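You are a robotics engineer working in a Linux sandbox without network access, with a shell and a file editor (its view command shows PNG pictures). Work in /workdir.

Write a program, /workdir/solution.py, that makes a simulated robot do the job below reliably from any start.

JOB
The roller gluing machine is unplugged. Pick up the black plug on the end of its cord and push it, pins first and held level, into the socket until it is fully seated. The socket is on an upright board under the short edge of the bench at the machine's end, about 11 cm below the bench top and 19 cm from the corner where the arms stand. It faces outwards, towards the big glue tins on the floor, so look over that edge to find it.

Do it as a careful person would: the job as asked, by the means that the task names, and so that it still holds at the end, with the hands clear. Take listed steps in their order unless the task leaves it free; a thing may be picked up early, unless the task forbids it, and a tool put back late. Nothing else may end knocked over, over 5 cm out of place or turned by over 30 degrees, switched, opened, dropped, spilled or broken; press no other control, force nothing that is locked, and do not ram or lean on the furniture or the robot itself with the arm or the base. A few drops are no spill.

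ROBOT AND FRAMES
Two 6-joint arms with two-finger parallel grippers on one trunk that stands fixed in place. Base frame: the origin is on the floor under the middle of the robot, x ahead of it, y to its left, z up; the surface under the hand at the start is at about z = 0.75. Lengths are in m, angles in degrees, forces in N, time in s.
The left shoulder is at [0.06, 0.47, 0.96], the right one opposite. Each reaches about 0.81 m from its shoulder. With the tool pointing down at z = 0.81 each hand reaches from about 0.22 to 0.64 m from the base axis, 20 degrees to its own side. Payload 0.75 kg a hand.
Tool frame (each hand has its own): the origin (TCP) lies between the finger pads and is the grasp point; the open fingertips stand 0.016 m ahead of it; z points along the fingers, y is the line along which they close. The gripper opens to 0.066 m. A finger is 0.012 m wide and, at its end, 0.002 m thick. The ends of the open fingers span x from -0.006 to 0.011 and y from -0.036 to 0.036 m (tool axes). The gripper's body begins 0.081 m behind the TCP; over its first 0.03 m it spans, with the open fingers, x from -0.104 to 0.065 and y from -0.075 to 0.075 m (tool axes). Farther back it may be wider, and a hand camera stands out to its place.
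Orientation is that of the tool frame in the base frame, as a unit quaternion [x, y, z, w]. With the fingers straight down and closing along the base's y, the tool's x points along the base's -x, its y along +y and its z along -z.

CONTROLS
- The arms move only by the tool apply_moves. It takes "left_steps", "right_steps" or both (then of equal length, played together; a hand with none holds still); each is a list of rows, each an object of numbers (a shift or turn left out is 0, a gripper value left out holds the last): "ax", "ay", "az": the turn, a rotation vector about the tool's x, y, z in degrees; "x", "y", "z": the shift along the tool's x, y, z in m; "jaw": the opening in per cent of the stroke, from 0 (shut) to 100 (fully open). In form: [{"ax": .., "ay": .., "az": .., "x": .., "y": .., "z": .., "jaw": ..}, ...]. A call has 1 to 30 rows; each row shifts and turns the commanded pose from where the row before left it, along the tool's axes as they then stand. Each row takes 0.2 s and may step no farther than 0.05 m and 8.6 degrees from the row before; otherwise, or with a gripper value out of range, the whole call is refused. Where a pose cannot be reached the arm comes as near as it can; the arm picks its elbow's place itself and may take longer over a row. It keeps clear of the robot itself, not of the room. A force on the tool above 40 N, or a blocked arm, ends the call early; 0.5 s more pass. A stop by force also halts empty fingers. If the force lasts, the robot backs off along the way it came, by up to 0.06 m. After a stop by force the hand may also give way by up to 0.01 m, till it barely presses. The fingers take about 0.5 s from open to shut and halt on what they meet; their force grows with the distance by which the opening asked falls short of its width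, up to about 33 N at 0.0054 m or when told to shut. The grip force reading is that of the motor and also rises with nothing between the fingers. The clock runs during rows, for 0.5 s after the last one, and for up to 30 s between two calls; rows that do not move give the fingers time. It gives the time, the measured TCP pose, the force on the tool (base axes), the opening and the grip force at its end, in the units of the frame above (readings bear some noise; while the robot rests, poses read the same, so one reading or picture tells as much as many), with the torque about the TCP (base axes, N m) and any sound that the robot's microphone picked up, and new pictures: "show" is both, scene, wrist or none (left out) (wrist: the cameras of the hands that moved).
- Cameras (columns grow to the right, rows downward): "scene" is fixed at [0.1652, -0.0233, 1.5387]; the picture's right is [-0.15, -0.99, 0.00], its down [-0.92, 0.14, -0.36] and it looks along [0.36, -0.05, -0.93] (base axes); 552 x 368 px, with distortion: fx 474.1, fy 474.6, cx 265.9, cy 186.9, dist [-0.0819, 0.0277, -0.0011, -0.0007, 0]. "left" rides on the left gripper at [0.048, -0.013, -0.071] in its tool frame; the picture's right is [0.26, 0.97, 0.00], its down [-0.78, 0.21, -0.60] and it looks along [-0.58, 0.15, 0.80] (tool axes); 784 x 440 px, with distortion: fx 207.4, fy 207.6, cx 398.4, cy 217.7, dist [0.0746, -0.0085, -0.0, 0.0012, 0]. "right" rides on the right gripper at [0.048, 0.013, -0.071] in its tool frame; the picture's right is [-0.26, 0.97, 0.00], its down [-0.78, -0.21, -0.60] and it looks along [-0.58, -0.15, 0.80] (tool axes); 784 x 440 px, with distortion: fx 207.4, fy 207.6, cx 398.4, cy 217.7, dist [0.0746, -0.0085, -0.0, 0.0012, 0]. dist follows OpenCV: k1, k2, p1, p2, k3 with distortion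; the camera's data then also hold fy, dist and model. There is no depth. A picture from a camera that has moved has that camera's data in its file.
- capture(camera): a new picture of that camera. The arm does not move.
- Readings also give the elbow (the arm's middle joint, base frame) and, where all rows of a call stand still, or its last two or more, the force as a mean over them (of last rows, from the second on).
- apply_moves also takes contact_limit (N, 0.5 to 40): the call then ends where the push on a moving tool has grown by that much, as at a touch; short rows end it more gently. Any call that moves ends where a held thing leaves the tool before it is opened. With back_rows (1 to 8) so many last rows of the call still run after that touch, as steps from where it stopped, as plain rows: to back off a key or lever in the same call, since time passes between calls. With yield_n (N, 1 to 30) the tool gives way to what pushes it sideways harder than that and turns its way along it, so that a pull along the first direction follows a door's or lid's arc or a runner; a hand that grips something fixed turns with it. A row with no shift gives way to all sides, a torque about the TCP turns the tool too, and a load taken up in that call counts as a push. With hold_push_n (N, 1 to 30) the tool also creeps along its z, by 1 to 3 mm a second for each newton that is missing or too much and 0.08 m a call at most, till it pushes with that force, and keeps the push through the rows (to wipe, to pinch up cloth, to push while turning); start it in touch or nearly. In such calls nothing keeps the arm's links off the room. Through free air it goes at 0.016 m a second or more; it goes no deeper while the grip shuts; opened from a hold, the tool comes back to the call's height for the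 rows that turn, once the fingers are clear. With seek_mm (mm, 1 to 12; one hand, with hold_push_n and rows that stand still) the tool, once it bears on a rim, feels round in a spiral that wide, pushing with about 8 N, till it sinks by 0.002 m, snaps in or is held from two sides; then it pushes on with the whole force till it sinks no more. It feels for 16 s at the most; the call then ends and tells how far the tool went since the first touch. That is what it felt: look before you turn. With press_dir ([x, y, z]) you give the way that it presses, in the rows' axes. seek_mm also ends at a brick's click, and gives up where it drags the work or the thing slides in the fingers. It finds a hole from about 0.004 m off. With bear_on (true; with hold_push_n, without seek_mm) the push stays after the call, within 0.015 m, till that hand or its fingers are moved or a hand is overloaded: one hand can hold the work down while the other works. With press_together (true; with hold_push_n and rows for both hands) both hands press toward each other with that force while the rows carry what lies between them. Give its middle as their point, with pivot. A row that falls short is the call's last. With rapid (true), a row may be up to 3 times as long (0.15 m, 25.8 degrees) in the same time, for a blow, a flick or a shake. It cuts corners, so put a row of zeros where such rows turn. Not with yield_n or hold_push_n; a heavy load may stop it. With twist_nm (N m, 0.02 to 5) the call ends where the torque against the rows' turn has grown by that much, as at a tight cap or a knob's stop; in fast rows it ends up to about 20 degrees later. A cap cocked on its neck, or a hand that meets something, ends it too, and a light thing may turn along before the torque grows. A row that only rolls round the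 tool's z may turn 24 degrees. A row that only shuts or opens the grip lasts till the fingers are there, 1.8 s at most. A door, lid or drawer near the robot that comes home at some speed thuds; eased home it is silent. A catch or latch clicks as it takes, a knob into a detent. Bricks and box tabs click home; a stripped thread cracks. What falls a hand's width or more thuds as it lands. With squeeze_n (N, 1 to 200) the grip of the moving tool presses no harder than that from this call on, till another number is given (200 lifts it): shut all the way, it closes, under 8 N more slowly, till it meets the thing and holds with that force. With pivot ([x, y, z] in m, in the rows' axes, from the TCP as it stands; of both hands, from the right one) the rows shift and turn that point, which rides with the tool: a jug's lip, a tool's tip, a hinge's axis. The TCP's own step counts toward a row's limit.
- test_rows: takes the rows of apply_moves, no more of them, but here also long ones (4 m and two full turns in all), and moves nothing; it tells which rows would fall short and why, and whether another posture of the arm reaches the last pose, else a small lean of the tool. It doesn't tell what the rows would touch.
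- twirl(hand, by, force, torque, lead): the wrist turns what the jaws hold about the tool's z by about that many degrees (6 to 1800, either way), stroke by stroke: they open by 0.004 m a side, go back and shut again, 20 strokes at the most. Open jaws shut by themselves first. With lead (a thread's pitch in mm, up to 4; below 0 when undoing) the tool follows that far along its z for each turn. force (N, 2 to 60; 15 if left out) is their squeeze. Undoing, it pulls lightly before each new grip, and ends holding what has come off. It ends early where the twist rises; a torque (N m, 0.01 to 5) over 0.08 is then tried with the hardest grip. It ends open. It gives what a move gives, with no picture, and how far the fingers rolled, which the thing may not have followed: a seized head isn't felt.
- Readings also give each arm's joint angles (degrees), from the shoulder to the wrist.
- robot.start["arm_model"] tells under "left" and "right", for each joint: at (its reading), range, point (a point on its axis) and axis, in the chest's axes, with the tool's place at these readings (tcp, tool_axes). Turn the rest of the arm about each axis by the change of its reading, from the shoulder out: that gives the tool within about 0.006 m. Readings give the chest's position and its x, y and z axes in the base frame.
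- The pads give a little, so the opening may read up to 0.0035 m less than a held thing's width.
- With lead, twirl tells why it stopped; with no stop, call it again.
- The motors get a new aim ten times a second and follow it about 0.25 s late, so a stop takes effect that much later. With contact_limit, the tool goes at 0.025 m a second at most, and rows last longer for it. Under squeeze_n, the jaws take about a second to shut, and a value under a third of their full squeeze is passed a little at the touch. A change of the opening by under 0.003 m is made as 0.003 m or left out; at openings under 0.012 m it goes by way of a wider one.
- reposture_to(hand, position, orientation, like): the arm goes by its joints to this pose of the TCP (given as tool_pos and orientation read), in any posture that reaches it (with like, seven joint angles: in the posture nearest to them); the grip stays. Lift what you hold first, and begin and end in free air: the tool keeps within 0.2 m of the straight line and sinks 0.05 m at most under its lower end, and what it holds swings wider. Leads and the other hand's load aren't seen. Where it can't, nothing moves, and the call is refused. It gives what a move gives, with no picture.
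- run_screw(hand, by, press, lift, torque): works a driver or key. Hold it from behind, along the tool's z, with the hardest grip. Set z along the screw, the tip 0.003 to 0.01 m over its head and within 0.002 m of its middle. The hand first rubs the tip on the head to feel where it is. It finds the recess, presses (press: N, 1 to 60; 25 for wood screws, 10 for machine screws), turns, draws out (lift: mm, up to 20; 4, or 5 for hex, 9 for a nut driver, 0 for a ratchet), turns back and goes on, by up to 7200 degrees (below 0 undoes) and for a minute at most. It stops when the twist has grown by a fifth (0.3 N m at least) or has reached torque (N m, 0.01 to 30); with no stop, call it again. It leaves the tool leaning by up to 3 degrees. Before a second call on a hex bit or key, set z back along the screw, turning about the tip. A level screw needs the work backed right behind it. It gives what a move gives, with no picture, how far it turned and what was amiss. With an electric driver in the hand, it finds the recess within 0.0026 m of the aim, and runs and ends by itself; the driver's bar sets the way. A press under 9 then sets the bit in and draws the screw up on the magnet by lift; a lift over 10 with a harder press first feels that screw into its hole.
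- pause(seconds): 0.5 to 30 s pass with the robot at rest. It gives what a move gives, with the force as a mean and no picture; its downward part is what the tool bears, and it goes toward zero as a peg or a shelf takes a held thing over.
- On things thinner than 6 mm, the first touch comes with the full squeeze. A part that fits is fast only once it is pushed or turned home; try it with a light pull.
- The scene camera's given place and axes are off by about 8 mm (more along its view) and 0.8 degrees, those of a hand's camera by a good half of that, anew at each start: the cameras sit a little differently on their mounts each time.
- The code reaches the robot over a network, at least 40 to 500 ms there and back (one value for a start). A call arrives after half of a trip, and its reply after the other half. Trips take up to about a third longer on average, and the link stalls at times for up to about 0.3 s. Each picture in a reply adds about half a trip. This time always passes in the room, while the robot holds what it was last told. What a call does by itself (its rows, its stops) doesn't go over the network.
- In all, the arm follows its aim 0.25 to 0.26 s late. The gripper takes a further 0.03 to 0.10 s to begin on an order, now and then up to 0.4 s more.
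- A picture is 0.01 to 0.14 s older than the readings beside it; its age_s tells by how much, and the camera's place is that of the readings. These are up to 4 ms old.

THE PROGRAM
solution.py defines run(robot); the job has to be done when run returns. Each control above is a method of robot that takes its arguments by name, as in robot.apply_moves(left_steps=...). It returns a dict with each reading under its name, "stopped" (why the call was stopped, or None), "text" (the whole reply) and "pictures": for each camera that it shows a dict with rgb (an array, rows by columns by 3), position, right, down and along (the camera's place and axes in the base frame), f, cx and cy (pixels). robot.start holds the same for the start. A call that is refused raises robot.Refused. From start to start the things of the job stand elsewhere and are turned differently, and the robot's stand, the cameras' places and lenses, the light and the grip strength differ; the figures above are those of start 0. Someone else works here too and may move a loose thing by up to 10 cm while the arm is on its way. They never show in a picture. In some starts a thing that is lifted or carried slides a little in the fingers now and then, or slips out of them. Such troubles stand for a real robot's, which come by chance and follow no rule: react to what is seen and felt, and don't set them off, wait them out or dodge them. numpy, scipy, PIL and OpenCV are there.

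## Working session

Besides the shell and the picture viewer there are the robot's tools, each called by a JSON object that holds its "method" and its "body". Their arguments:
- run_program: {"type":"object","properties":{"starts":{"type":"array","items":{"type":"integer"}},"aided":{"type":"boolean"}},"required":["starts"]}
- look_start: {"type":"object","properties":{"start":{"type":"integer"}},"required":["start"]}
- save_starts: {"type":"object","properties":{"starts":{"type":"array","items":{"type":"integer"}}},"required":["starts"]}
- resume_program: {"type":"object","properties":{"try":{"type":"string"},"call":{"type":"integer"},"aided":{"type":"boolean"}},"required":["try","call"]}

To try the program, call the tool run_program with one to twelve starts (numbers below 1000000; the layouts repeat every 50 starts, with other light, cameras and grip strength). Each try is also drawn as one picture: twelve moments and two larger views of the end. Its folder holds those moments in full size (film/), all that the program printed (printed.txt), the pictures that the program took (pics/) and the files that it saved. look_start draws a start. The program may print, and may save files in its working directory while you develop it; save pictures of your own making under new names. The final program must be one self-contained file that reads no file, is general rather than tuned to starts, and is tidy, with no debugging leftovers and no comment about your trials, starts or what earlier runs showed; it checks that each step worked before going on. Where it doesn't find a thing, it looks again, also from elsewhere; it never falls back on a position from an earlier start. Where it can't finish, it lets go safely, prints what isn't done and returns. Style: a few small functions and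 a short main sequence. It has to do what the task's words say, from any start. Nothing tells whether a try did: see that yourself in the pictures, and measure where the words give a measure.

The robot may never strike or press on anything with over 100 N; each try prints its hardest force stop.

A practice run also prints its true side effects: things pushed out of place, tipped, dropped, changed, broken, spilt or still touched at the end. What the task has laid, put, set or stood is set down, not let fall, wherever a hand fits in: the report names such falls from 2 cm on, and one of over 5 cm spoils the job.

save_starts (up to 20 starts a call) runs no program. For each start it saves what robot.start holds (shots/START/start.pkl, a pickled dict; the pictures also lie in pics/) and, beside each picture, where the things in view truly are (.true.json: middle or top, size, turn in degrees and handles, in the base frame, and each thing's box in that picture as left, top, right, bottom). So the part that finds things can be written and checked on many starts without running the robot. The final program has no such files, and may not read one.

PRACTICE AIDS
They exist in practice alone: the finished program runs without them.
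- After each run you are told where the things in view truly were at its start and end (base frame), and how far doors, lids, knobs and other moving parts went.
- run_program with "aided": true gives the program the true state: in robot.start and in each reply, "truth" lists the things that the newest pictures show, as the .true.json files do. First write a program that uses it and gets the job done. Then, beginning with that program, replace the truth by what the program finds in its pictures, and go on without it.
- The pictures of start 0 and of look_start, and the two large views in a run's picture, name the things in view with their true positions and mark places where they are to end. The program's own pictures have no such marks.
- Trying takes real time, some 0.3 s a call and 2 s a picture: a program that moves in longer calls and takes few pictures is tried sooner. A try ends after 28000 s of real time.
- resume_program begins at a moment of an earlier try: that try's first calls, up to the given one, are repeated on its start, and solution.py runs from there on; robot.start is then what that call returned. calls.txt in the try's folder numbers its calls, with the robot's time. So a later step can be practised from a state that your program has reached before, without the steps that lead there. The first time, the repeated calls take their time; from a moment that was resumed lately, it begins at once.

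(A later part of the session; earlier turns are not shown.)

View /tmp/a.png

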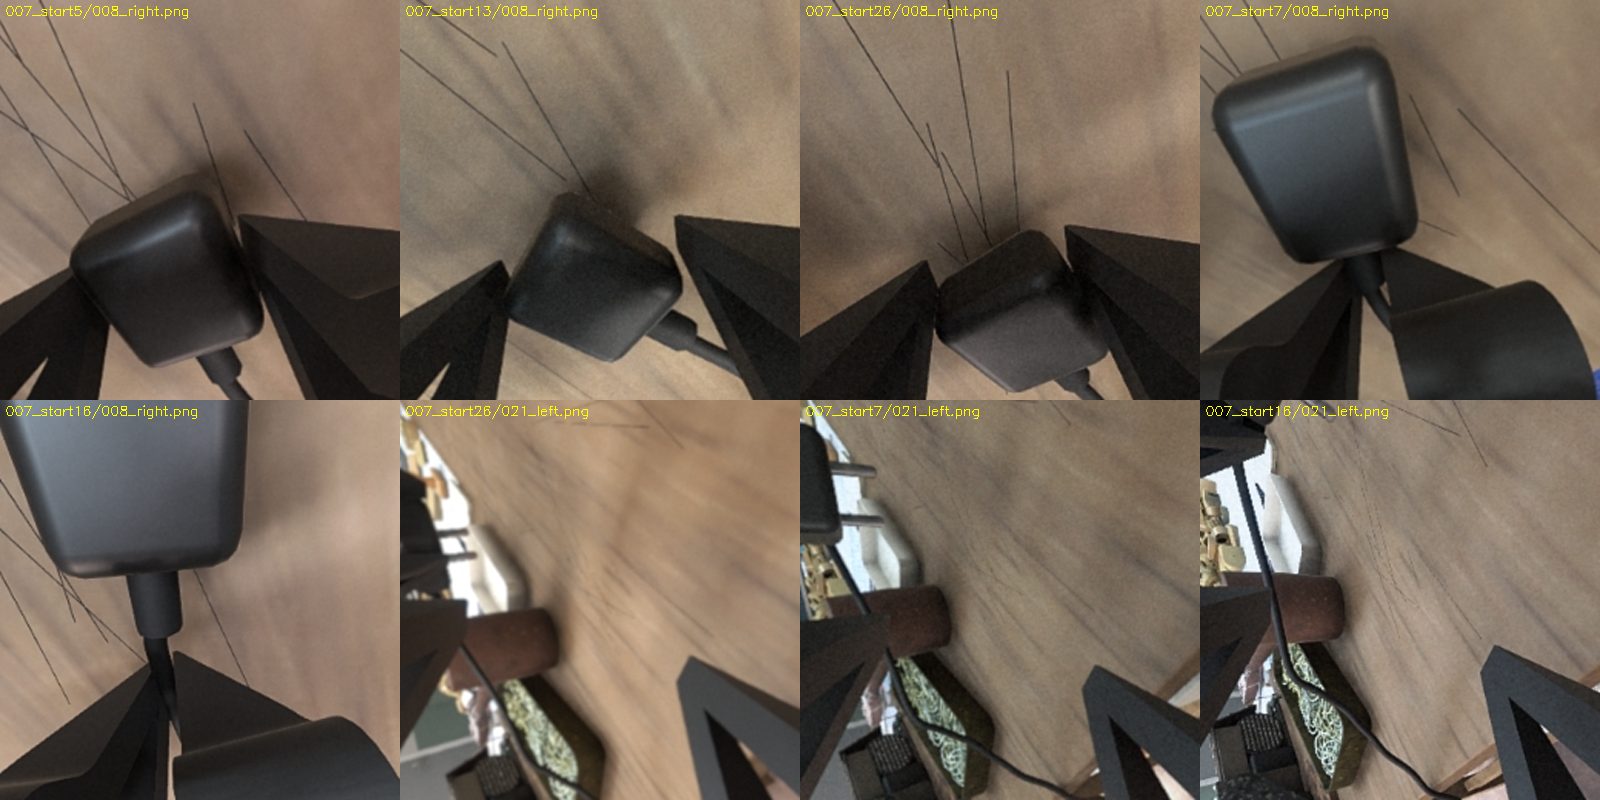

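```bash
cd /workdir; ls; ls dev runs; cat dev/base.py; cat dev/kin.py
```

```text
dev
pics
runs
shots
solution.py
start0
summ.py
dev:
base.py
crop.py
e2.py
e3.py
e4.py
e5.py
kin.py
mont.py
reach.py

runs:
003_start0
004_start0
004_start5
004_start9
005_start5
006_start0
006_start1
007_start13
007_start16
007_start17
007_start26
007_start5
007_start7
import numpy as np, pickle
from scipy.spatial.transform import Rotation as Rot
np.set_printoptions(precision=4,suppress=True,linewidth=200)
def pose(r,h):
    return np.array(r[h+'_tool_pos']), Rot.from_quat(r[h+'_orientation']).as_matrix()
def rot(v): return Rot.from_rotvec(v,degrees=True).as_matrix()
def rows_to(p0,R0,p1,R1,step=0.04,turn=7.5,jaw=None):
    rv=Rot.from_matrix(R0.T@R1).as_rotvec()
    n=int(max(1,np.ceil(np.linalg.norm(p1-p0)/step),np.ceil(np.degrees(np.linalg.norm(rv))/turn)))
    rows=[];R=R0
    for i in range(n):
        d=R.T@(p1-p0)/n; a=np.degrees(rv/n)
        row=dict(x=d[0],y=d[1],z=d[2],ax=a[0],ay=a[1],az=a[2])
        if jaw is not None: row['jaw']=jaw
        rows.append({k:float(v) for k,v in row.items()}); R=R@Rot.from_rotvec(rv/n).as_matrix()
    return rows
def frame(z,x):
    z=np.array(z,float);z/=np.linalg.norm(z);x=np.array(x,float);x-=z*(x@z);x/=np.linalg.norm(x)
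    return np.c_[x,np.cross(z,x),z]
class Rig:
    def __init__(s,robot):
        s.robot=robot; s.r=robot.start; s.log=[]; s.truth={}
        s.note(s.r,'start')
    def note(s,r,tag):
        s.r=r
        for t in r.get('truth',[]) or []: s.truth[t['name']]=t
        s.log.append((tag,r))
    def pose(s,h): return pose(s.r,h)
    def rows(s,h,rows,tag='',**k):
        r=s.robot.apply_moves(**{h+'_steps':rows},**k); s.note(r,tag); return r
    def go(s,h,p,R,tag='',fix=1,step=0.04,jaw=None,show='none',**k):
        p=np.array(p,float)
        for i in range(fix+1):
            rows=rows_to(*s.pose(h),p,R,step=step,jaw=jaw)
            while len(rows)>29:
                s.rows(h,rows[:29]); rows=rows[29:]
            r=s.rows(h,rows+[{}],tag,show=show if i==fix else 'none',**k)
            pm,Rm=s.pose(h)
            print(tag,h,i,'err',np.round((pm-p)*1000,1),np.round(Rot.from_matrix(Rm@R.T).as_rotvec(degrees=True),1),r['stopped'],r[h+'_joint angles'],r[h+'_force'])
            if r['stopped']: break
        return r
    def plug(s):
        t=s.truth['roller gluing machine plug']; return np.array(t['centre']),t['yaw'],t['tilt']
    def save(s): pickle.dump(s.log,open('log.pkl','wb'))
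class Chain:
    def __init__(s,start,h):
        m=start['arm_model'][h]; keep=[0,1,3,4,5,6]; s.keep=keep
        C=np.array(start['chest axes']); c=np.array(start['chest position'])
        s.at=np.array(m['at'])[keep]; s.axis=np.array(m['axis'])[keep]@C; s.axis/=np.linalg.norm(s.axis,axis=1)[:,None]
        s.point=np.array(m['point'])[keep]@C+c; s.range=np.array(m['range'])[keep]
        s.tcp=np.array(m['tcp'])@C+c; s.axes=Rot.from_matrix((np.array(m['tool_axes'])@C).T).as_matrix()
    def fk(s,q):
        R=np.eye(3);p=np.zeros(3);A=[];P=[]
        for a,pt,Ri in zip(s.axis,s.point,rot(s.axis*(q-s.at)[:,None])):
            A.append(R@a);P.append(R@pt+p); p=p+R@(pt-Ri@pt); R=R@Ri
        t=R@s.tcp+p; A=np.array(A)
        return t,R@s.axes,np.vstack([np.cross(A,t-np.array(P)).T,A.T])
    def ik(s,p,R,q):
        q=np.array(q,float)
        for i in range(80):
            t,M,J=s.fk(q); e=np.r_[p-t,Rot.from_matrix(R@M.T).as_rotvec()]
            if np.abs(e).max()<1e-6: return q
            d=np.degrees(np.linalg.solve(J.T@J+1e-5*np.eye(6),J.T@e)); q=q+d*min(1,15/np.abs(d).max())
            q[2]=max(q[2],3)
        return None
def rows_along(poses):
    rows=[]
    for (p0,R0),(p1,R1) in zip(poses,poses[1:]):
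        d=R0.T@(p1-p0); a=Rot.from_matrix(R0.T@R1).as_rotvec(degrees=True)
        rows.append(dict(zip(('x','y','z','ax','ay','az'),map(float,[*d,*a]))))
    return rows
def joint_rows(ch,q0,q1,step=0.04,turn=7.5):
    n=1
    while True:
        rows=rows_along([ch.fk(q0+(q1-q0)*t)[:2] for t in np.linspace(0,1,n+1)])
        if all(np.linalg.norm([r['x'],r['y'],r['z']])<step and np.linalg.norm([r['ax'],r['ay'],r['az']])<turn for r in rows): return rows
        n+=1
```

```bash
cd /workdir; cat dev/e5.py; cat dev/reach.py; cat dev/mont.py dev/crop.py; cat summ.py; python3 summ.py
```

```text
def run(robot):
    g=Rig(robot)
    c,yaw,tilt=g.plug()
    key=round(yaw)
    mode={168:('body',20),-163:('body',45),-167:('cord',0.027),170:('cord',0.06),-157:('body',33),151:('cord',0.035)}[key]
    yaw=yaw%360
    p,R=g.pose('left'); g.go('left',[0.33,0.25,1.0],R,'park',fix=0)
    P=rot([0,0,yaw]); body=c+P@[0,0,0.0095]
    def down(a): return rot([0,0,a])@frame([0,0,-1],[-1,0,0])
    if mode[0]=='body': a=yaw-90-mode[1]; at=body+[0,0,0.008]
    else: a=yaw-90; at=body+P@[0,-mode[1],0.004]
    print(mode)
    g.go('right',at+[0,0,0.08],down(a),'above',show='wrist')
    g.go('right',at,down(a),'at',show='wrist',step=0.01,fix=2)
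    def rep(t): print(t,g.plug(),g.r['right_width'],g.r['right_grip_force'],g.pose('right')[0])
    rep('before')
    r=g.rows('right',[{'jaw':0},{},{}],'shut',show='wrist'); rep('shut')
    g.go('right',at+[0,0,0.08],down(a),'lift',show='both',fix=0); rep('lift')
    for i in range(2):
        robot.pause(seconds=15); g.rows('right',[{}],show='wrist'); rep('wait')
    H=np.array([c[0]-0.05,c[1]+0.02,0.88])
    g.go('right',H,down(a-110),'turn',show='both',fix=0); rep('turn')
    robot.pause(seconds=10); g.rows('right',[{}],show='wrist'); rep('wait')
    g.go('left',H+[-0.03,0.15,-0.02],frame([0.2,-1,-0.6],[-1,0,0]),'look',show='wrist',fix=0)
    g.save()
exec(open('dev/base.py').read()); exec(open('dev/kin.py').read())
import json
seen=set()
for s in range(30):
    d=pickle.load(open(f'shots/{s}/start.pkl','rb'))
    m=d['arm_model']['left']
    k=(tuple(d['chest position']),tuple(m['point'][1]),str(m['range']))
    if k not in seen: print(s,k); seen.add(k)
ch=Chain(d,'left')
# bench edge from scene pictures
import cv2
def cam(p): return np.c_[p['right'],p['down'],p['along']],np.array([[p['f'],0,p['cx']],[0,p['fy'],p['cy']],[0,0,1]])
tiles=[]
for s in (1,4,5,9,13,18):
    d=pickle.load(open(f'shots/{s}/start.pkl','rb')); p=d['pictures']['scene']; R,K=cam(p)
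    th={t['name']:t for t in json.load(open(f'shots/{s}/pics/000_scene.true.json'))['things']}
    k=np.array(th['socket']['centre'])
    X,Y=np.meshgrid(k[0]+np.arange(-0.25,0.25,0.001),k[1]+np.arange(0.1,-0.2,-0.001))
    W=(np.c_[X.ravel(),Y.ravel(),np.full(X.size,0.75)]-p['position'])@R
    uv=cv2.projectPoints(W,np.zeros(3),np.zeros(3),K,p['dist'])[0].reshape(*X.shape,2).astype('f4')
    im=cv2.remap(p['rgb'][...,::-1].copy(),uv,None,cv2.INTER_CUBIC)
    cv2.line(im,(0,89),(500,89),(0,255,0),1); cv2.line(im,(60,0),(60,300),(0,255,0),1)
    c=np.array(th['roller gluing machine plug']['centre']); 
    tiles.append(im)
cv2.imwrite('/tmp/a.png',np.vstack([np.hstack(tiles[:3]),np.hstack(tiles[3:])]))
print('min j2 over beta for tool y || x')
for x in (0.43,0.48,0.53):
  for y in (0.048,-0.002,-0.052):
    out=[]
    for b in (20,30,40,50,60,70,80):
        R=frame([0,-np.cos(np.radians(b)),-np.sin(np.radians(b))],[0,0,1])
        tip=np.array([x,y+0.011+0.012,0.645])
        q=ch.ik(tip-0.016*R[:,2],R,[30,60,70,90,50,40])
        out.append('  -- ' if q is None else f'{q[1]:5.1f}')
    print(x,y,*out)
import sys,cv2,numpy as np,glob
def mont(files,cols=2,out='/tmp/a.png',w=784):
    I=[]
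    for f in files:
        i=cv2.imread(f) if isinstance(f,str) else f
        i=cv2.resize(i,(w,int(i.shape[0]*w/i.shape[1])),interpolation=cv2.INTER_CUBIC)
        if isinstance(f,str): cv2.putText(i,'/'.join(f.split('/')[-3::2]),(5,15),0,0.5,(0,255,255),1)
        I.append(i)
    h=max(i.shape[0] for i in I)
    I=[np.pad(i,((0,h-i.shape[0]),(0,0),(0,0))) for i in I]
    while len(I)%cols: I.append(np.zeros_like(I[0]))
    cv2.imwrite(out,np.vstack([np.hstack(I[k:k+cols]) for k in range(0,len(I),cols)]))
if __name__=='__main__':
    mont(sys.argv[3:],int(sys.argv[1]),w=int(sys.argv[2]))
import sys,cv2,numpy as np
sys.path.insert(0,'dev'); from mont import mont
cols,x,y,w,h,W=map(int,sys.argv[1:7]); I=[]
for f in sys.argv[7:]:
    i=cv2.imread(f)[max(0,y-h):y+h,max(0,x-w):x+w]; i=cv2.resize(i,(W,int(W*i.shape[0]/i.shape[1])),interpolation=cv2.INTER_CUBIC)
    cv2.putText(i,'/'.join(f.split('/')[-3::2]),(5,15),0,0.45,(0,255,255),1); I.append(i)
mont(I,cols,w=W)
import pickle, json, numpy as np, cv2
for s in range(30):
    d=pickle.load(open(f'shots/{s}/start.pkl','rb'))
    th={}
    for c in ['scene','left','right']:
        for t in json.load(open(f'shots/{s}/pics/000_{c}.true.json'))['things']: th[t['name']]=t
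    p=th['roller gluing machine plug']; k=th.get('socket',{})
    print(s,'plug',p['centre'],p['size'],p['yaw'],p['tilt'],p['foot_top_z'],'| sock',k.get('centre'),k.get('yaw'),k.get('tilt'),'| L',d['left_tool_pos'],'R',d['right_tool_pos'], np.round(d['pictures']['scene']['position'],3))
ims=[cv2.imread(f'shots/{s}/pics/000_scene.png') for s in range(30)]
for j in range(3):
    rows=[np.hstack([cv2.resize(i,(552,368)) for i in ims[j*9+r*3:j*9+r*3+3]]) for r in range(3)]
    cv2.imwrite(f'/tmp/sc{j}.png',np.vstack(rows))
0 plug [0.467, -0.085, 0.77] [0.036, 0.04, 0.043] -4.0 21 [0.743, 0.797] | sock [0.53, -0.002, 0.64] -180.0 90 | L [0.3418, 0.0934, 1.0131] R [0.3615, -0.2092, 1.0539] [ 0.165 -0.023  1.539]
1 plug [0.493, -0.085, 0.771] [0.036, 0.04, 0.043] -123.0 4 [0.749, 0.794] | sock [0.48, -0.002, 0.64] -180.0 90 | L [0.2764, 0.0899, 1.0637] R [0.357, -0.2189, 1.0409] [ 0.448 -0.154  1.588]
2 plug [0.475, -0.037, 0.771] [0.036, 0.04, 0.043] 89.0 0 [0.75, 0.793] | sock [0.43, 0.048, 0.64] -180.0 90 | L [0.2746, 0.0944, 1.0554] R [0.3918, -0.1458, 0.9785] [ 0.236 -0.023  1.573]
3 plug [0.443, -0.06, 0.766] [0.036, 0.04, 0.043] -55.0 45 [0.737, 0.795] | sock [0.48, -0.002, 0.64] -180.0 90 | L [0.3426, 0.0899, 0.9884] R [0.3221, -0.148, 1.0266] [ 0.365 -0.078  1.572]
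4 plug [0.511, -0.056, 0.771] [0.036, 0.04, 0.043] -125.0 1 [0.75, 0.793] | sock [0.48, 0.048, 0.64] -180.0 90 | L [0.3334, 0.121, 1.0506] R [0.3292, -0.1293, 1.0009] [0.488 0.11  1.574]
5 plug [0.492, -0.132, 0.771] [0.036, 0.04, 0.043] 168.0 0 [0.75, 0.793] | sock [0.48, -0.002, 0.64] -180.0 90 | L [0.3443, 0.0841, 1.0047] R [0.4187, -0.2747, 1.0087] [ 0.568 -0.054  1.557]
6 plug [0.482, -0.089, 0.771] [0.036, 0.04, 0.043] 101.0 0 [0.75, 0.793] | sock [0.48, -0.002, 0.64] -180.0 90 | L [0.402, 0.1146, 0.9691] R [0.37, -0.1949, 1.0082] [0.588 0.025 1.534]
7 plug [0.447, -0.17, 0.771] [0.036, 0.04, 0.043] 151.0 5 [0.748, 0.795] | sock [0.43, -0.002, 0.64] -180.0 90 | L [0.344, 0.0832, 0.9734] R [0.4672, -0.3793, 1.0108] [ 0.143 -0.019  1.61 ]
8 plug [0.396, -0.041, 0.766] [0.036, 0.04, 0.043] -54.0 45 [0.737, 0.795] | sock [0.48, -0.002, 0.64] -180.0 90 | L [0.3432, 0.0886, 0.989] R [0.3125, -0.1685, 1.0625] [0.067 0.002 1.54 ]
9 plug [0.523, -0.135, 0.771] [0.036, 0.04, 0.043] -85.0 6 [0.748, 0.795] | sock [0.53, -0.052, 0.64] -180.0 90 | L [0.3421, 0.0924, 0.9951] R [0.353, -0.2244, 1.0607] [0.647 0.011 1.533]
10 plug [0.326, -0.178, 0.769] [0.036, 0.04, 0.043] 14.0 27 [0.741, 0.798] | sock [0.43, -0.052, 0.64] -180.0 90 | L [0.2847, 0.0587, 1.0574] R [0.3805, -0.314, 1.0573] [ 1.000e-03 -1.360e-01  1.576e+00]
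11 plug [0.457, -0.192, 0.77] [0.036, 0.04, 0.043] 68.0 25 [0.742, 0.798] | sock [0.43, -0.052, 0.64] -180.0 90 | L [0.3525, 0.0261, 0.9615] R [0.3926, -0.3606, 0.9844] [ 0.18  -0.22   1.604]
12 plug [0.452, -0.167, 0.771] [0.036, 0.04, 0.043] 116.0 14 [0.745, 0.797] | sock [0.43, -0.002, 0.64] -180.0 90 | L [0.2855, 0.0531, 1.061] R [0.4459, -0.3502, 1.0381] [ 0.184 -0.016  1.607]
13 plug [0.396, -0.082, 0.771] [0.036, 0.04, 0.043] -163.0 1 [0.75, 0.793] | sock [0.48, 0.048, 0.64] -180.0 90 | L [0.3256, 0.1405, 1.0119] R [0.3331, -0.1197, 1.0081] [0.478 0.064 1.558]
14 plug [0.483, -0.047, 0.771] [0.036, 0.04, 0.043] 91.0 0 [0.75, 0.793] | sock [0.48, -0.002, 0.64] -180.0 90 | L [0.3836, 0.1666, 0.9803] R [0.3594, -0.2128, 0.9811] [ 0.144 -0.078  1.526]
15 plug [0.377, -0.032, 0.769] [0.036, 0.04, 0.043] 8.0 27 [0.741, 0.798] | sock [0.48, -0.002, 0.64] -180.0 90 | L [0.3216, 0.1483, 1.0162] R [0.3139, -0.1641, 1.0581] [ 0.156 -0.087  1.562]
16 plug [0.519, -0.174, 0.771] [0.036, 0.04, 0.043] 170.0 3 [0.749, 0.794] | sock [0.53, -0.002, 0.64] -180.0 90 | L [0.3373, 0.1083, 0.9926] R [0.4013, -0.2568, 1.0353] [ 0.179 -0.048  1.554]
17 plug [0.393, -0.076, 0.771] [0.036, 0.04, 0.043] -167.0 5 [0.748, 0.795] | sock [0.43, -0.002, 0.64] -180.0 90 | L [0.3314, 0.1255, 1.0514] R [0.3263, -0.1377, 0.9941] [0.095 0.153 1.53 ]
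18 plug [0.445, 0.02, 0.771] [0.036, 0.04, 0.043] 49.0 1 [0.75, 0.793] | sock [0.48, 0.048, 0.64] -180.0 90 | L [0.3707, 0.1928, 0.9768] R [0.2721, -0.1008, 1.0705] [0.554 0.058 1.547]
19 plug [0.42, -0.109, 0.771] [0.036, 0.04, 0.043] -99.0 4 [0.749, 0.794] | sock [0.48, -0.002, 0.64] -180.0 90 | L [0.3461, 0.0757, 1.0181] R [0.3758, -0.1835, 1.0069] [ 0.19 -0.03  1.56]
20 plug [0.31, -0.077, 0.769] [0.036, 0.04, 0.043] -84.0 30 [0.74, 0.798] | sock [0.43, -0.002, 0.64] -180.0 90 | L [0.3394, 0.0977, 0.9709] R [0.4399, -0.2886, 0.9894] [-0.04   0.111  1.932]
21 plug [0.469, -0.149, 0.771] [0.036, 0.04, 0.043] 87.0 4 [0.749, 0.794] | sock [0.48, -0.052, 0.64] -180.0 90 | L [0.2878, 0.0379, 1.0714] R [0.371, -0.3006, 1.0609] [ 0.656 -0.404  1.866]
22 plug [0.427, -0.121, 0.769] [0.036, 0.04, 0.043] 57.0 27 [0.741, 0.798] | sock [0.48, -0.002, 0.64] -180.0 90 | L [0.3422, 0.0862, 0.968] R [0.3835, -0.2562, 1.0518] [0.39  0.026 1.573]
23 plug [0.505, -0.136, 0.769] [0.036, 0.04, 0.043] 46.0 28 [0.741, 0.798] | sock [0.48, -0.002, 0.64] -180.0 90 | L [0.3979, 0.1282, 0.967] R [0.4174, -0.2625, 1.024] [ 0.628 -0.039  1.547]
24 plug [0.39, -0.097, 0.771] [0.036, 0.04, 0.043] 95.0 2 [0.749, 0.794] | sock [0.48, -0.002, 0.64] -180.0 90 | L [0.3456, 0.0781, 0.9644] R [0.3798, -0.1751, 0.9798] [ 0.129 -0.222  1.535]
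25 plug [0.415, -0.074, 0.771] [0.036, 0.04, 0.043] 102.0 0 [0.75, 0.793] | sock [0.43, -0.002, 0.64] -180.0 90 | L [0.3931, 0.1417, 0.9764] R [0.3745, -0.1849, 1.0203] [ 0.165 -0.219  1.53 ]
26 plug [0.494, -0.135, 0.771] [0.036, 0.04, 0.043] -157.0 7 [0.748, 0.795] | sock [0.48, 0.048, 0.64] -180.0 90 | L [0.3242, 0.1416, 1.0228] R [0.4445, -0.2755, 0.9847] [ 0.238 -0.131  1.587]
27 plug [0.378, -0.165, 0.77] [0.036, 0.04, 0.043] 64.0 27 [0.741, 0.798] | sock [0.48, -0.052, 0.64] -180.0 90 | L [0.3469, 0.0708, 0.9871] R [0.3576, -0.2164, 1.0165] [ 0.359 -0.022  1.58 ]
28 plug [0.326, -0.056, 0.769] [0.036, 0.04, 0.043] 26.0 29 [0.74, 0.798] | sock [0.43, 0.048, 0.64] -180.0 90 | L [0.3158, 0.1612, 1.0545] R [0.3374, -0.1068, 1.0007] [ 0.076 -0.094  1.552]
29 plug [0.557, -0.243, 0.771] [0.036, 0.04, 0.043] 115.0 9 [0.747, 0.796] | sock [0.53, -0.052, 0.64] -180.0 90 | L [0.2816, 0.0701, 1.061] R [0.4046, -0.3738, 1.0012] [ 0.606 -0.171  1.647]
```

View /workdir/start0/pics/000_scene.png

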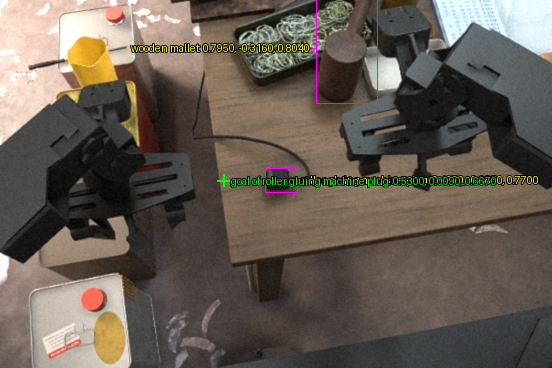

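```bash
cd /workdir; ls runs/006_start1/pics runs/006_start1 runs/007_start16/pics; cat dev/e4.py; cat dev/e3.py | head -50
```

```text
runs/006_start1:
calls.txt
film
film.png
log.pkl
pics
printed.txt
solution.py
sweep.pkl

runs/006_start1/pics:
000_left.json
000_left.png
000_right.json
000_right.png
000_scene.json
000_scene.png
001_left.json
001_left.png
002_left.json
002_left.png
004_left.json
004_left.png
035_left.json
035_left.png

runs/007_start16/pics:
000_left.json
000_left.png
000_right.json
000_right.png
000_scene.json
000_scene.png
003_right.json
003_right.png
007_right.json
007_right.png
008_right.json
008_right.png
010_right.json
010_right.png
010_scene.json
010_scene.png
013_right.json
013_right.png
016_right.json
016_right.png
017_right.json
017_right.png
017_scene.json
017_scene.png
020_right.json
020_right.png
021_left.json
021_left.png
def run(robot):
    g=Rig(robot); ch=Chain(robot.start,'left')
    sock=np.array(g.truth['socket']['centre'])
    meas=lambda: ch.ik(*g.pose('left'),np.array(g.r['left_joint angles'])[ch.keep])
    qc=meas(); out=[]
    def jgo(q,still=1,**k):
        nonlocal qc
        rows=joint_rows(ch,qc,q)+[{}]*still
        while len(rows)>30: g.rows('left',rows[:25]); rows=rows[25:]
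        r=g.rows('left',rows,**k); qc=q.copy(); qm=meas()
        tau=ch.fk(qm)[2].T@np.r_[r['left_force'],r['left_wrist_torque']]
        out.append((qc,qm,tau,np.array(r['left_joint angles'])[ch.keep])); print(np.round(qc,1),np.round(qc-qm,2),np.round(tau,2),r['stopped'])
    b=np.radians(33); R=frame([0,-np.cos(b),-np.sin(b)],[0,0,1])
    q=ch.ik(np.array([0.45,0.25,0.85]),frame([0,-0.5,-1],[-1,-0.3,0]),qc); jgo(q,show='wrist')
    q=ch.ik(sock+[0,0.16,0.05],R,[30,50,70,100,60,30]); jgo(q,show='wrist')
    q0=ch.ik(sock+[0,0.10,0.01],R,q); jgo(q0,show='wrist')
    for a in list(np.arange(0.4,2.5,0.4))+list(np.arange(2.0,-2.5,-0.4))+list(np.arange(-2,0.1,0.4)):
        jgo(q0+a*np.array([1,1,1,1,1,1.]),still=0)
    jgo(q0,still=5); jgo(q0,still=10,show='wrist')
    pickle.dump(out,open('sweep.pkl','wb')); g.save()
def run(robot):
    g=Rig(robot)
    p,R=g.pose('right'); g.go('right',[0.33,-0.45,1.0],R,'park',fix=0)
    P=[0.52,-0.04,1.2]
    g.go('left',P,frame([1,-0.6,0],[0,0,-1]),'top',show='scene',fix=1)
    g.go('left',P,frame([1,-0.6,0],[0.6,1,0]),'side',show='scene',fix=1)
    g.rows('left',[{'jaw':0},{}],'shut',show='both')
    g.go('left',P,frame([1,-0.6,0],[0,0,1]),'bottom',show='both',fix=1)
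    g.rows('left',[{'jaw':55},{}],'shut',show='both')
    g.rows('left',[{'jaw':100},{}],'shut',show='both')
    g.go('left',P,frame([1,-0.6,0],[0,0,-1])@rot([0,0,-90]),'side',fix=0)
    g.go('left',P,frame([1,-0.6,0],[0,0,-1]),'top',fix=0)
    # clearance: right vertical, camera toward left; left approaches at angle b
    H=np.array([0.38,-0.08,0.92]); u=np.array([-0.6,0.8,0]); Z=np.array([0,0,1.])
    g.go('left',H+0.15*u+[0,0,0.05],frame(-u-0.3*Z,-Z),'wait',fix=0)
    g.go('right',H,frame(-Z,u),'hold',jaw=55)
    for side in (-1,1):
        for b in (110,100,90,80,70,60):
            d=np.cos(np.radians(b))*Z+np.sin(np.radians(b))*u
            R=frame(-d,side*Z)
            if b==110:
                if side==1: g.go('left',H+0.15*d,R@rot([0,0,90]),'pre',fix=0)
                g.go('left',H+0.15*d,R,'pre',fix=0)
            for off in (0.025,0.06):
                p0,R0=g.pose('left')
                rows=rows_to(p0,R0,H+off*u+0.1*d,R)+rows_to(H+off*u+0.1*d,R,H+off*u,R,step=0.01)
                print(side,b,off,len(rows),robot.test_rows(left_steps=rows)['text'])
    g.save()
```

```bash
cd /workdir; python3 dev/mont.py 2 784 runs/006_start1/pics/001_left.png runs/006_start1/pics/002_left.png runs/006_start1/pics/004_left.png runs/006_start0/pics/004_left.png; cat start0/pics/000_scene.true.json 2>/dev/null | head -50; ls start0/pics; cat shots/0/pics/000_scene.true.json | head -c 1500
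```

```text
000_left.json
000_left.png
000_right.json
000_right.png
000_scene.json
000_scene.png
{"time_s": 0.0, "things": [{"name": "roller gluing machine plug", "centre": [0.467, -0.085, 0.77], "size": [0.036, 0.04, 0.043], "yaw": -4.0, "tilt": 21, "foot_top_z": [0.743, 0.797], "box": [265, 168, 297, 192]}, {"name": "socket", "centre": [0.53, -0.002, 0.64], "size": [0.084, 0.084, 0.022], "yaw": -180.0, "tilt": 90, "foot_top_z": [0.598, 0.682]}, {"name": "wooden mallet", "centre": [0.795, -0.316, 0.804], "size": [0.399, 0.078, 0.12], "yaw": 151.0, "tilt": 3, "foot_top_z": [0.733, 0.874], "box": [316, -12, 377, 103]}]}
```

View /tmp/a.png

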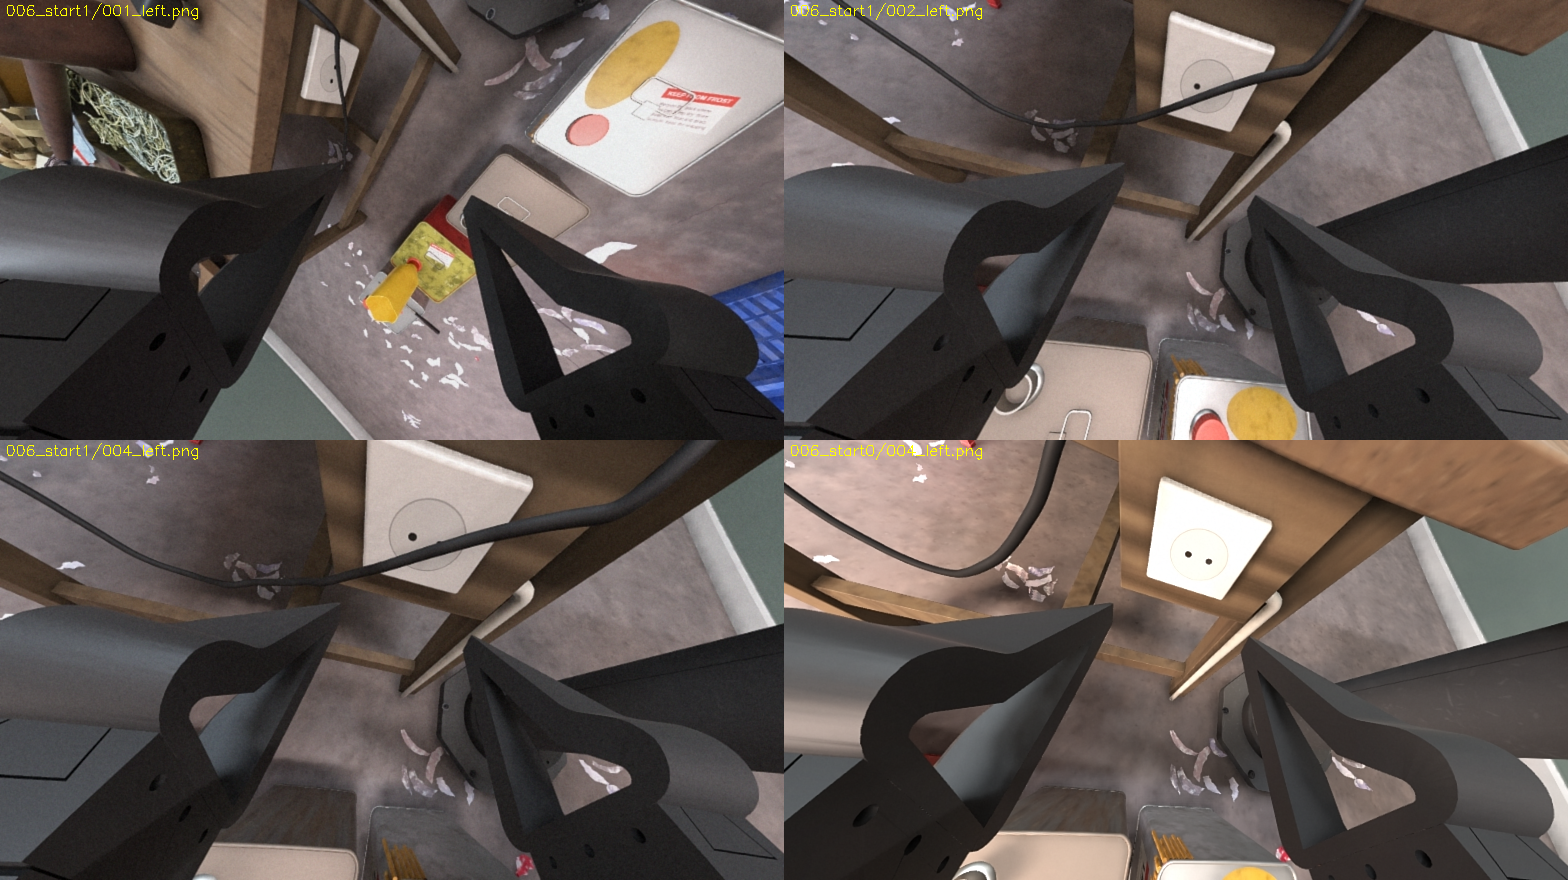

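```bash
cd /workdir; python3 -c "
import pickle,numpy as np
np.set_printoptions(precision=4,suppress=True,linewidth=200)
d=pickle.load(open('shots/0/start.pkl','rb'))
for h in ['left','right']:
    m=d['arm_model'][h]
    for k,v in m.items(): print(h,k,np.array(v))
print(d['text'])
"
```

```text
left at [53.21 23.21  0.   66.69 -0.02 90.84 53.16]
left range [[-175.  175.]
 [-104.   70.]
 [   0.    0.]
 [   2.  178.]
 [-175.  175.]
 [-105.  126.]
 [-175.  175.]]
left point [[ 0.06    0.47   -0.0481]
 [ 0.06    0.47    0.    ]
 [ 0.06    0.47    0.    ]
 [ 0.1636  0.3315  0.2523]
 [ 0.2834  0.1713  0.2526]
 [ 0.3432  0.0912  0.2528]
 [ 0.3425  0.0924  0.148 ]]
left axis [[ 0.      0.     -1.    ]
 [ 0.8008  0.5989  0.    ]
 [ 0.      0.      0.    ]
 [ 0.8008  0.5989  0.    ]
 [-0.5989  0.8008 -0.0017]
 [ 0.8008  0.5989  0.0004]
 [ 0.0074 -0.0106  0.9999]]
left slides [False False False False False False False]
left tcp [0.3418 0.0934 0.053 ]
left tool_axes [[-1.      0.0001  0.0066]
 [ 0.0001  0.9999  0.0106]
 [-0.0066  0.0106 -0.9999]]
right at [40.76  8.01  0.   81.05  0.18 91.57 40.67]
right range [[-175.  175.]
 [-104.   70.]
 [   0.    0.]
 [   2.  178.]
 [-175.  175.]
 [-105.  126.]
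 [-175.  175.]]
right point [[ 0.06   -0.47   -0.048 ]
 [ 0.06   -0.47    0.    ]
 [ 0.06   -0.47    0.    ]
 [ 0.1363 -0.4042  0.2888]
 [ 0.2878 -0.2736  0.292 ]
 [ 0.3636 -0.2083  0.2937]
 [ 0.3625 -0.2089  0.1889]]
right axis [[ 0.      0.      1.    ]
 [-0.6529  0.7574  0.    ]
 [ 0.      0.      0.    ]
 [-0.6529  0.7574  0.    ]
 [ 0.7573  0.6528  0.0163]
 [-0.6529  0.7574  0.0031]
 [-0.0104 -0.0048 -0.9999]]
right slides [False False False False False False False]
right tcp [ 0.3616 -0.2093  0.0939]
right tool_axes [[-1.     -0.0008  0.0096]
 [-0.0008  1.     -0.0048]
 [-0.0096 -0.0048 -0.9999]]
time_s: 0.0
left_tool_pos: [0.3418, 0.0934, 1.0131]
left_orientation: [0.0, 1.0, 0.005, -0.004]
left_force: [0.0, 0.7, 1.0]
left_wrist_torque: [0.09, 0.01, -0.06]
left_width: 0.0661
left_grip_force: 0.1
left_joint angles: [53.2, 23.2, 0.0, 66.7, 0.0, 90.8, 53.2]
left_elbow: [0.163, 0.332, 1.2121]
right_tool_pos: [0.3615, -0.2092, 1.0539]
right_orientation: [-0.001, 1.0, -0.003, -0.004]
right_force: [-0.3, -1.1, -1.9]
right_wrist_torque: [0.07, -0.03, -0.01]
right_width: 0.0661
right_grip_force: 0.1
right_joint angles: [40.8, 8.0, 0.0, 81.0, 0.2, 91.6, 40.7]
right_elbow: [0.1368, -0.4041, 1.2489]
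chest position: [0.0001, -0.0, 0.9599]
chest axes: [[1.0, 0.0004, 0.0], [-0.0004, 1.0, 0.0], [0.0, 0.0, 1.0]]
```

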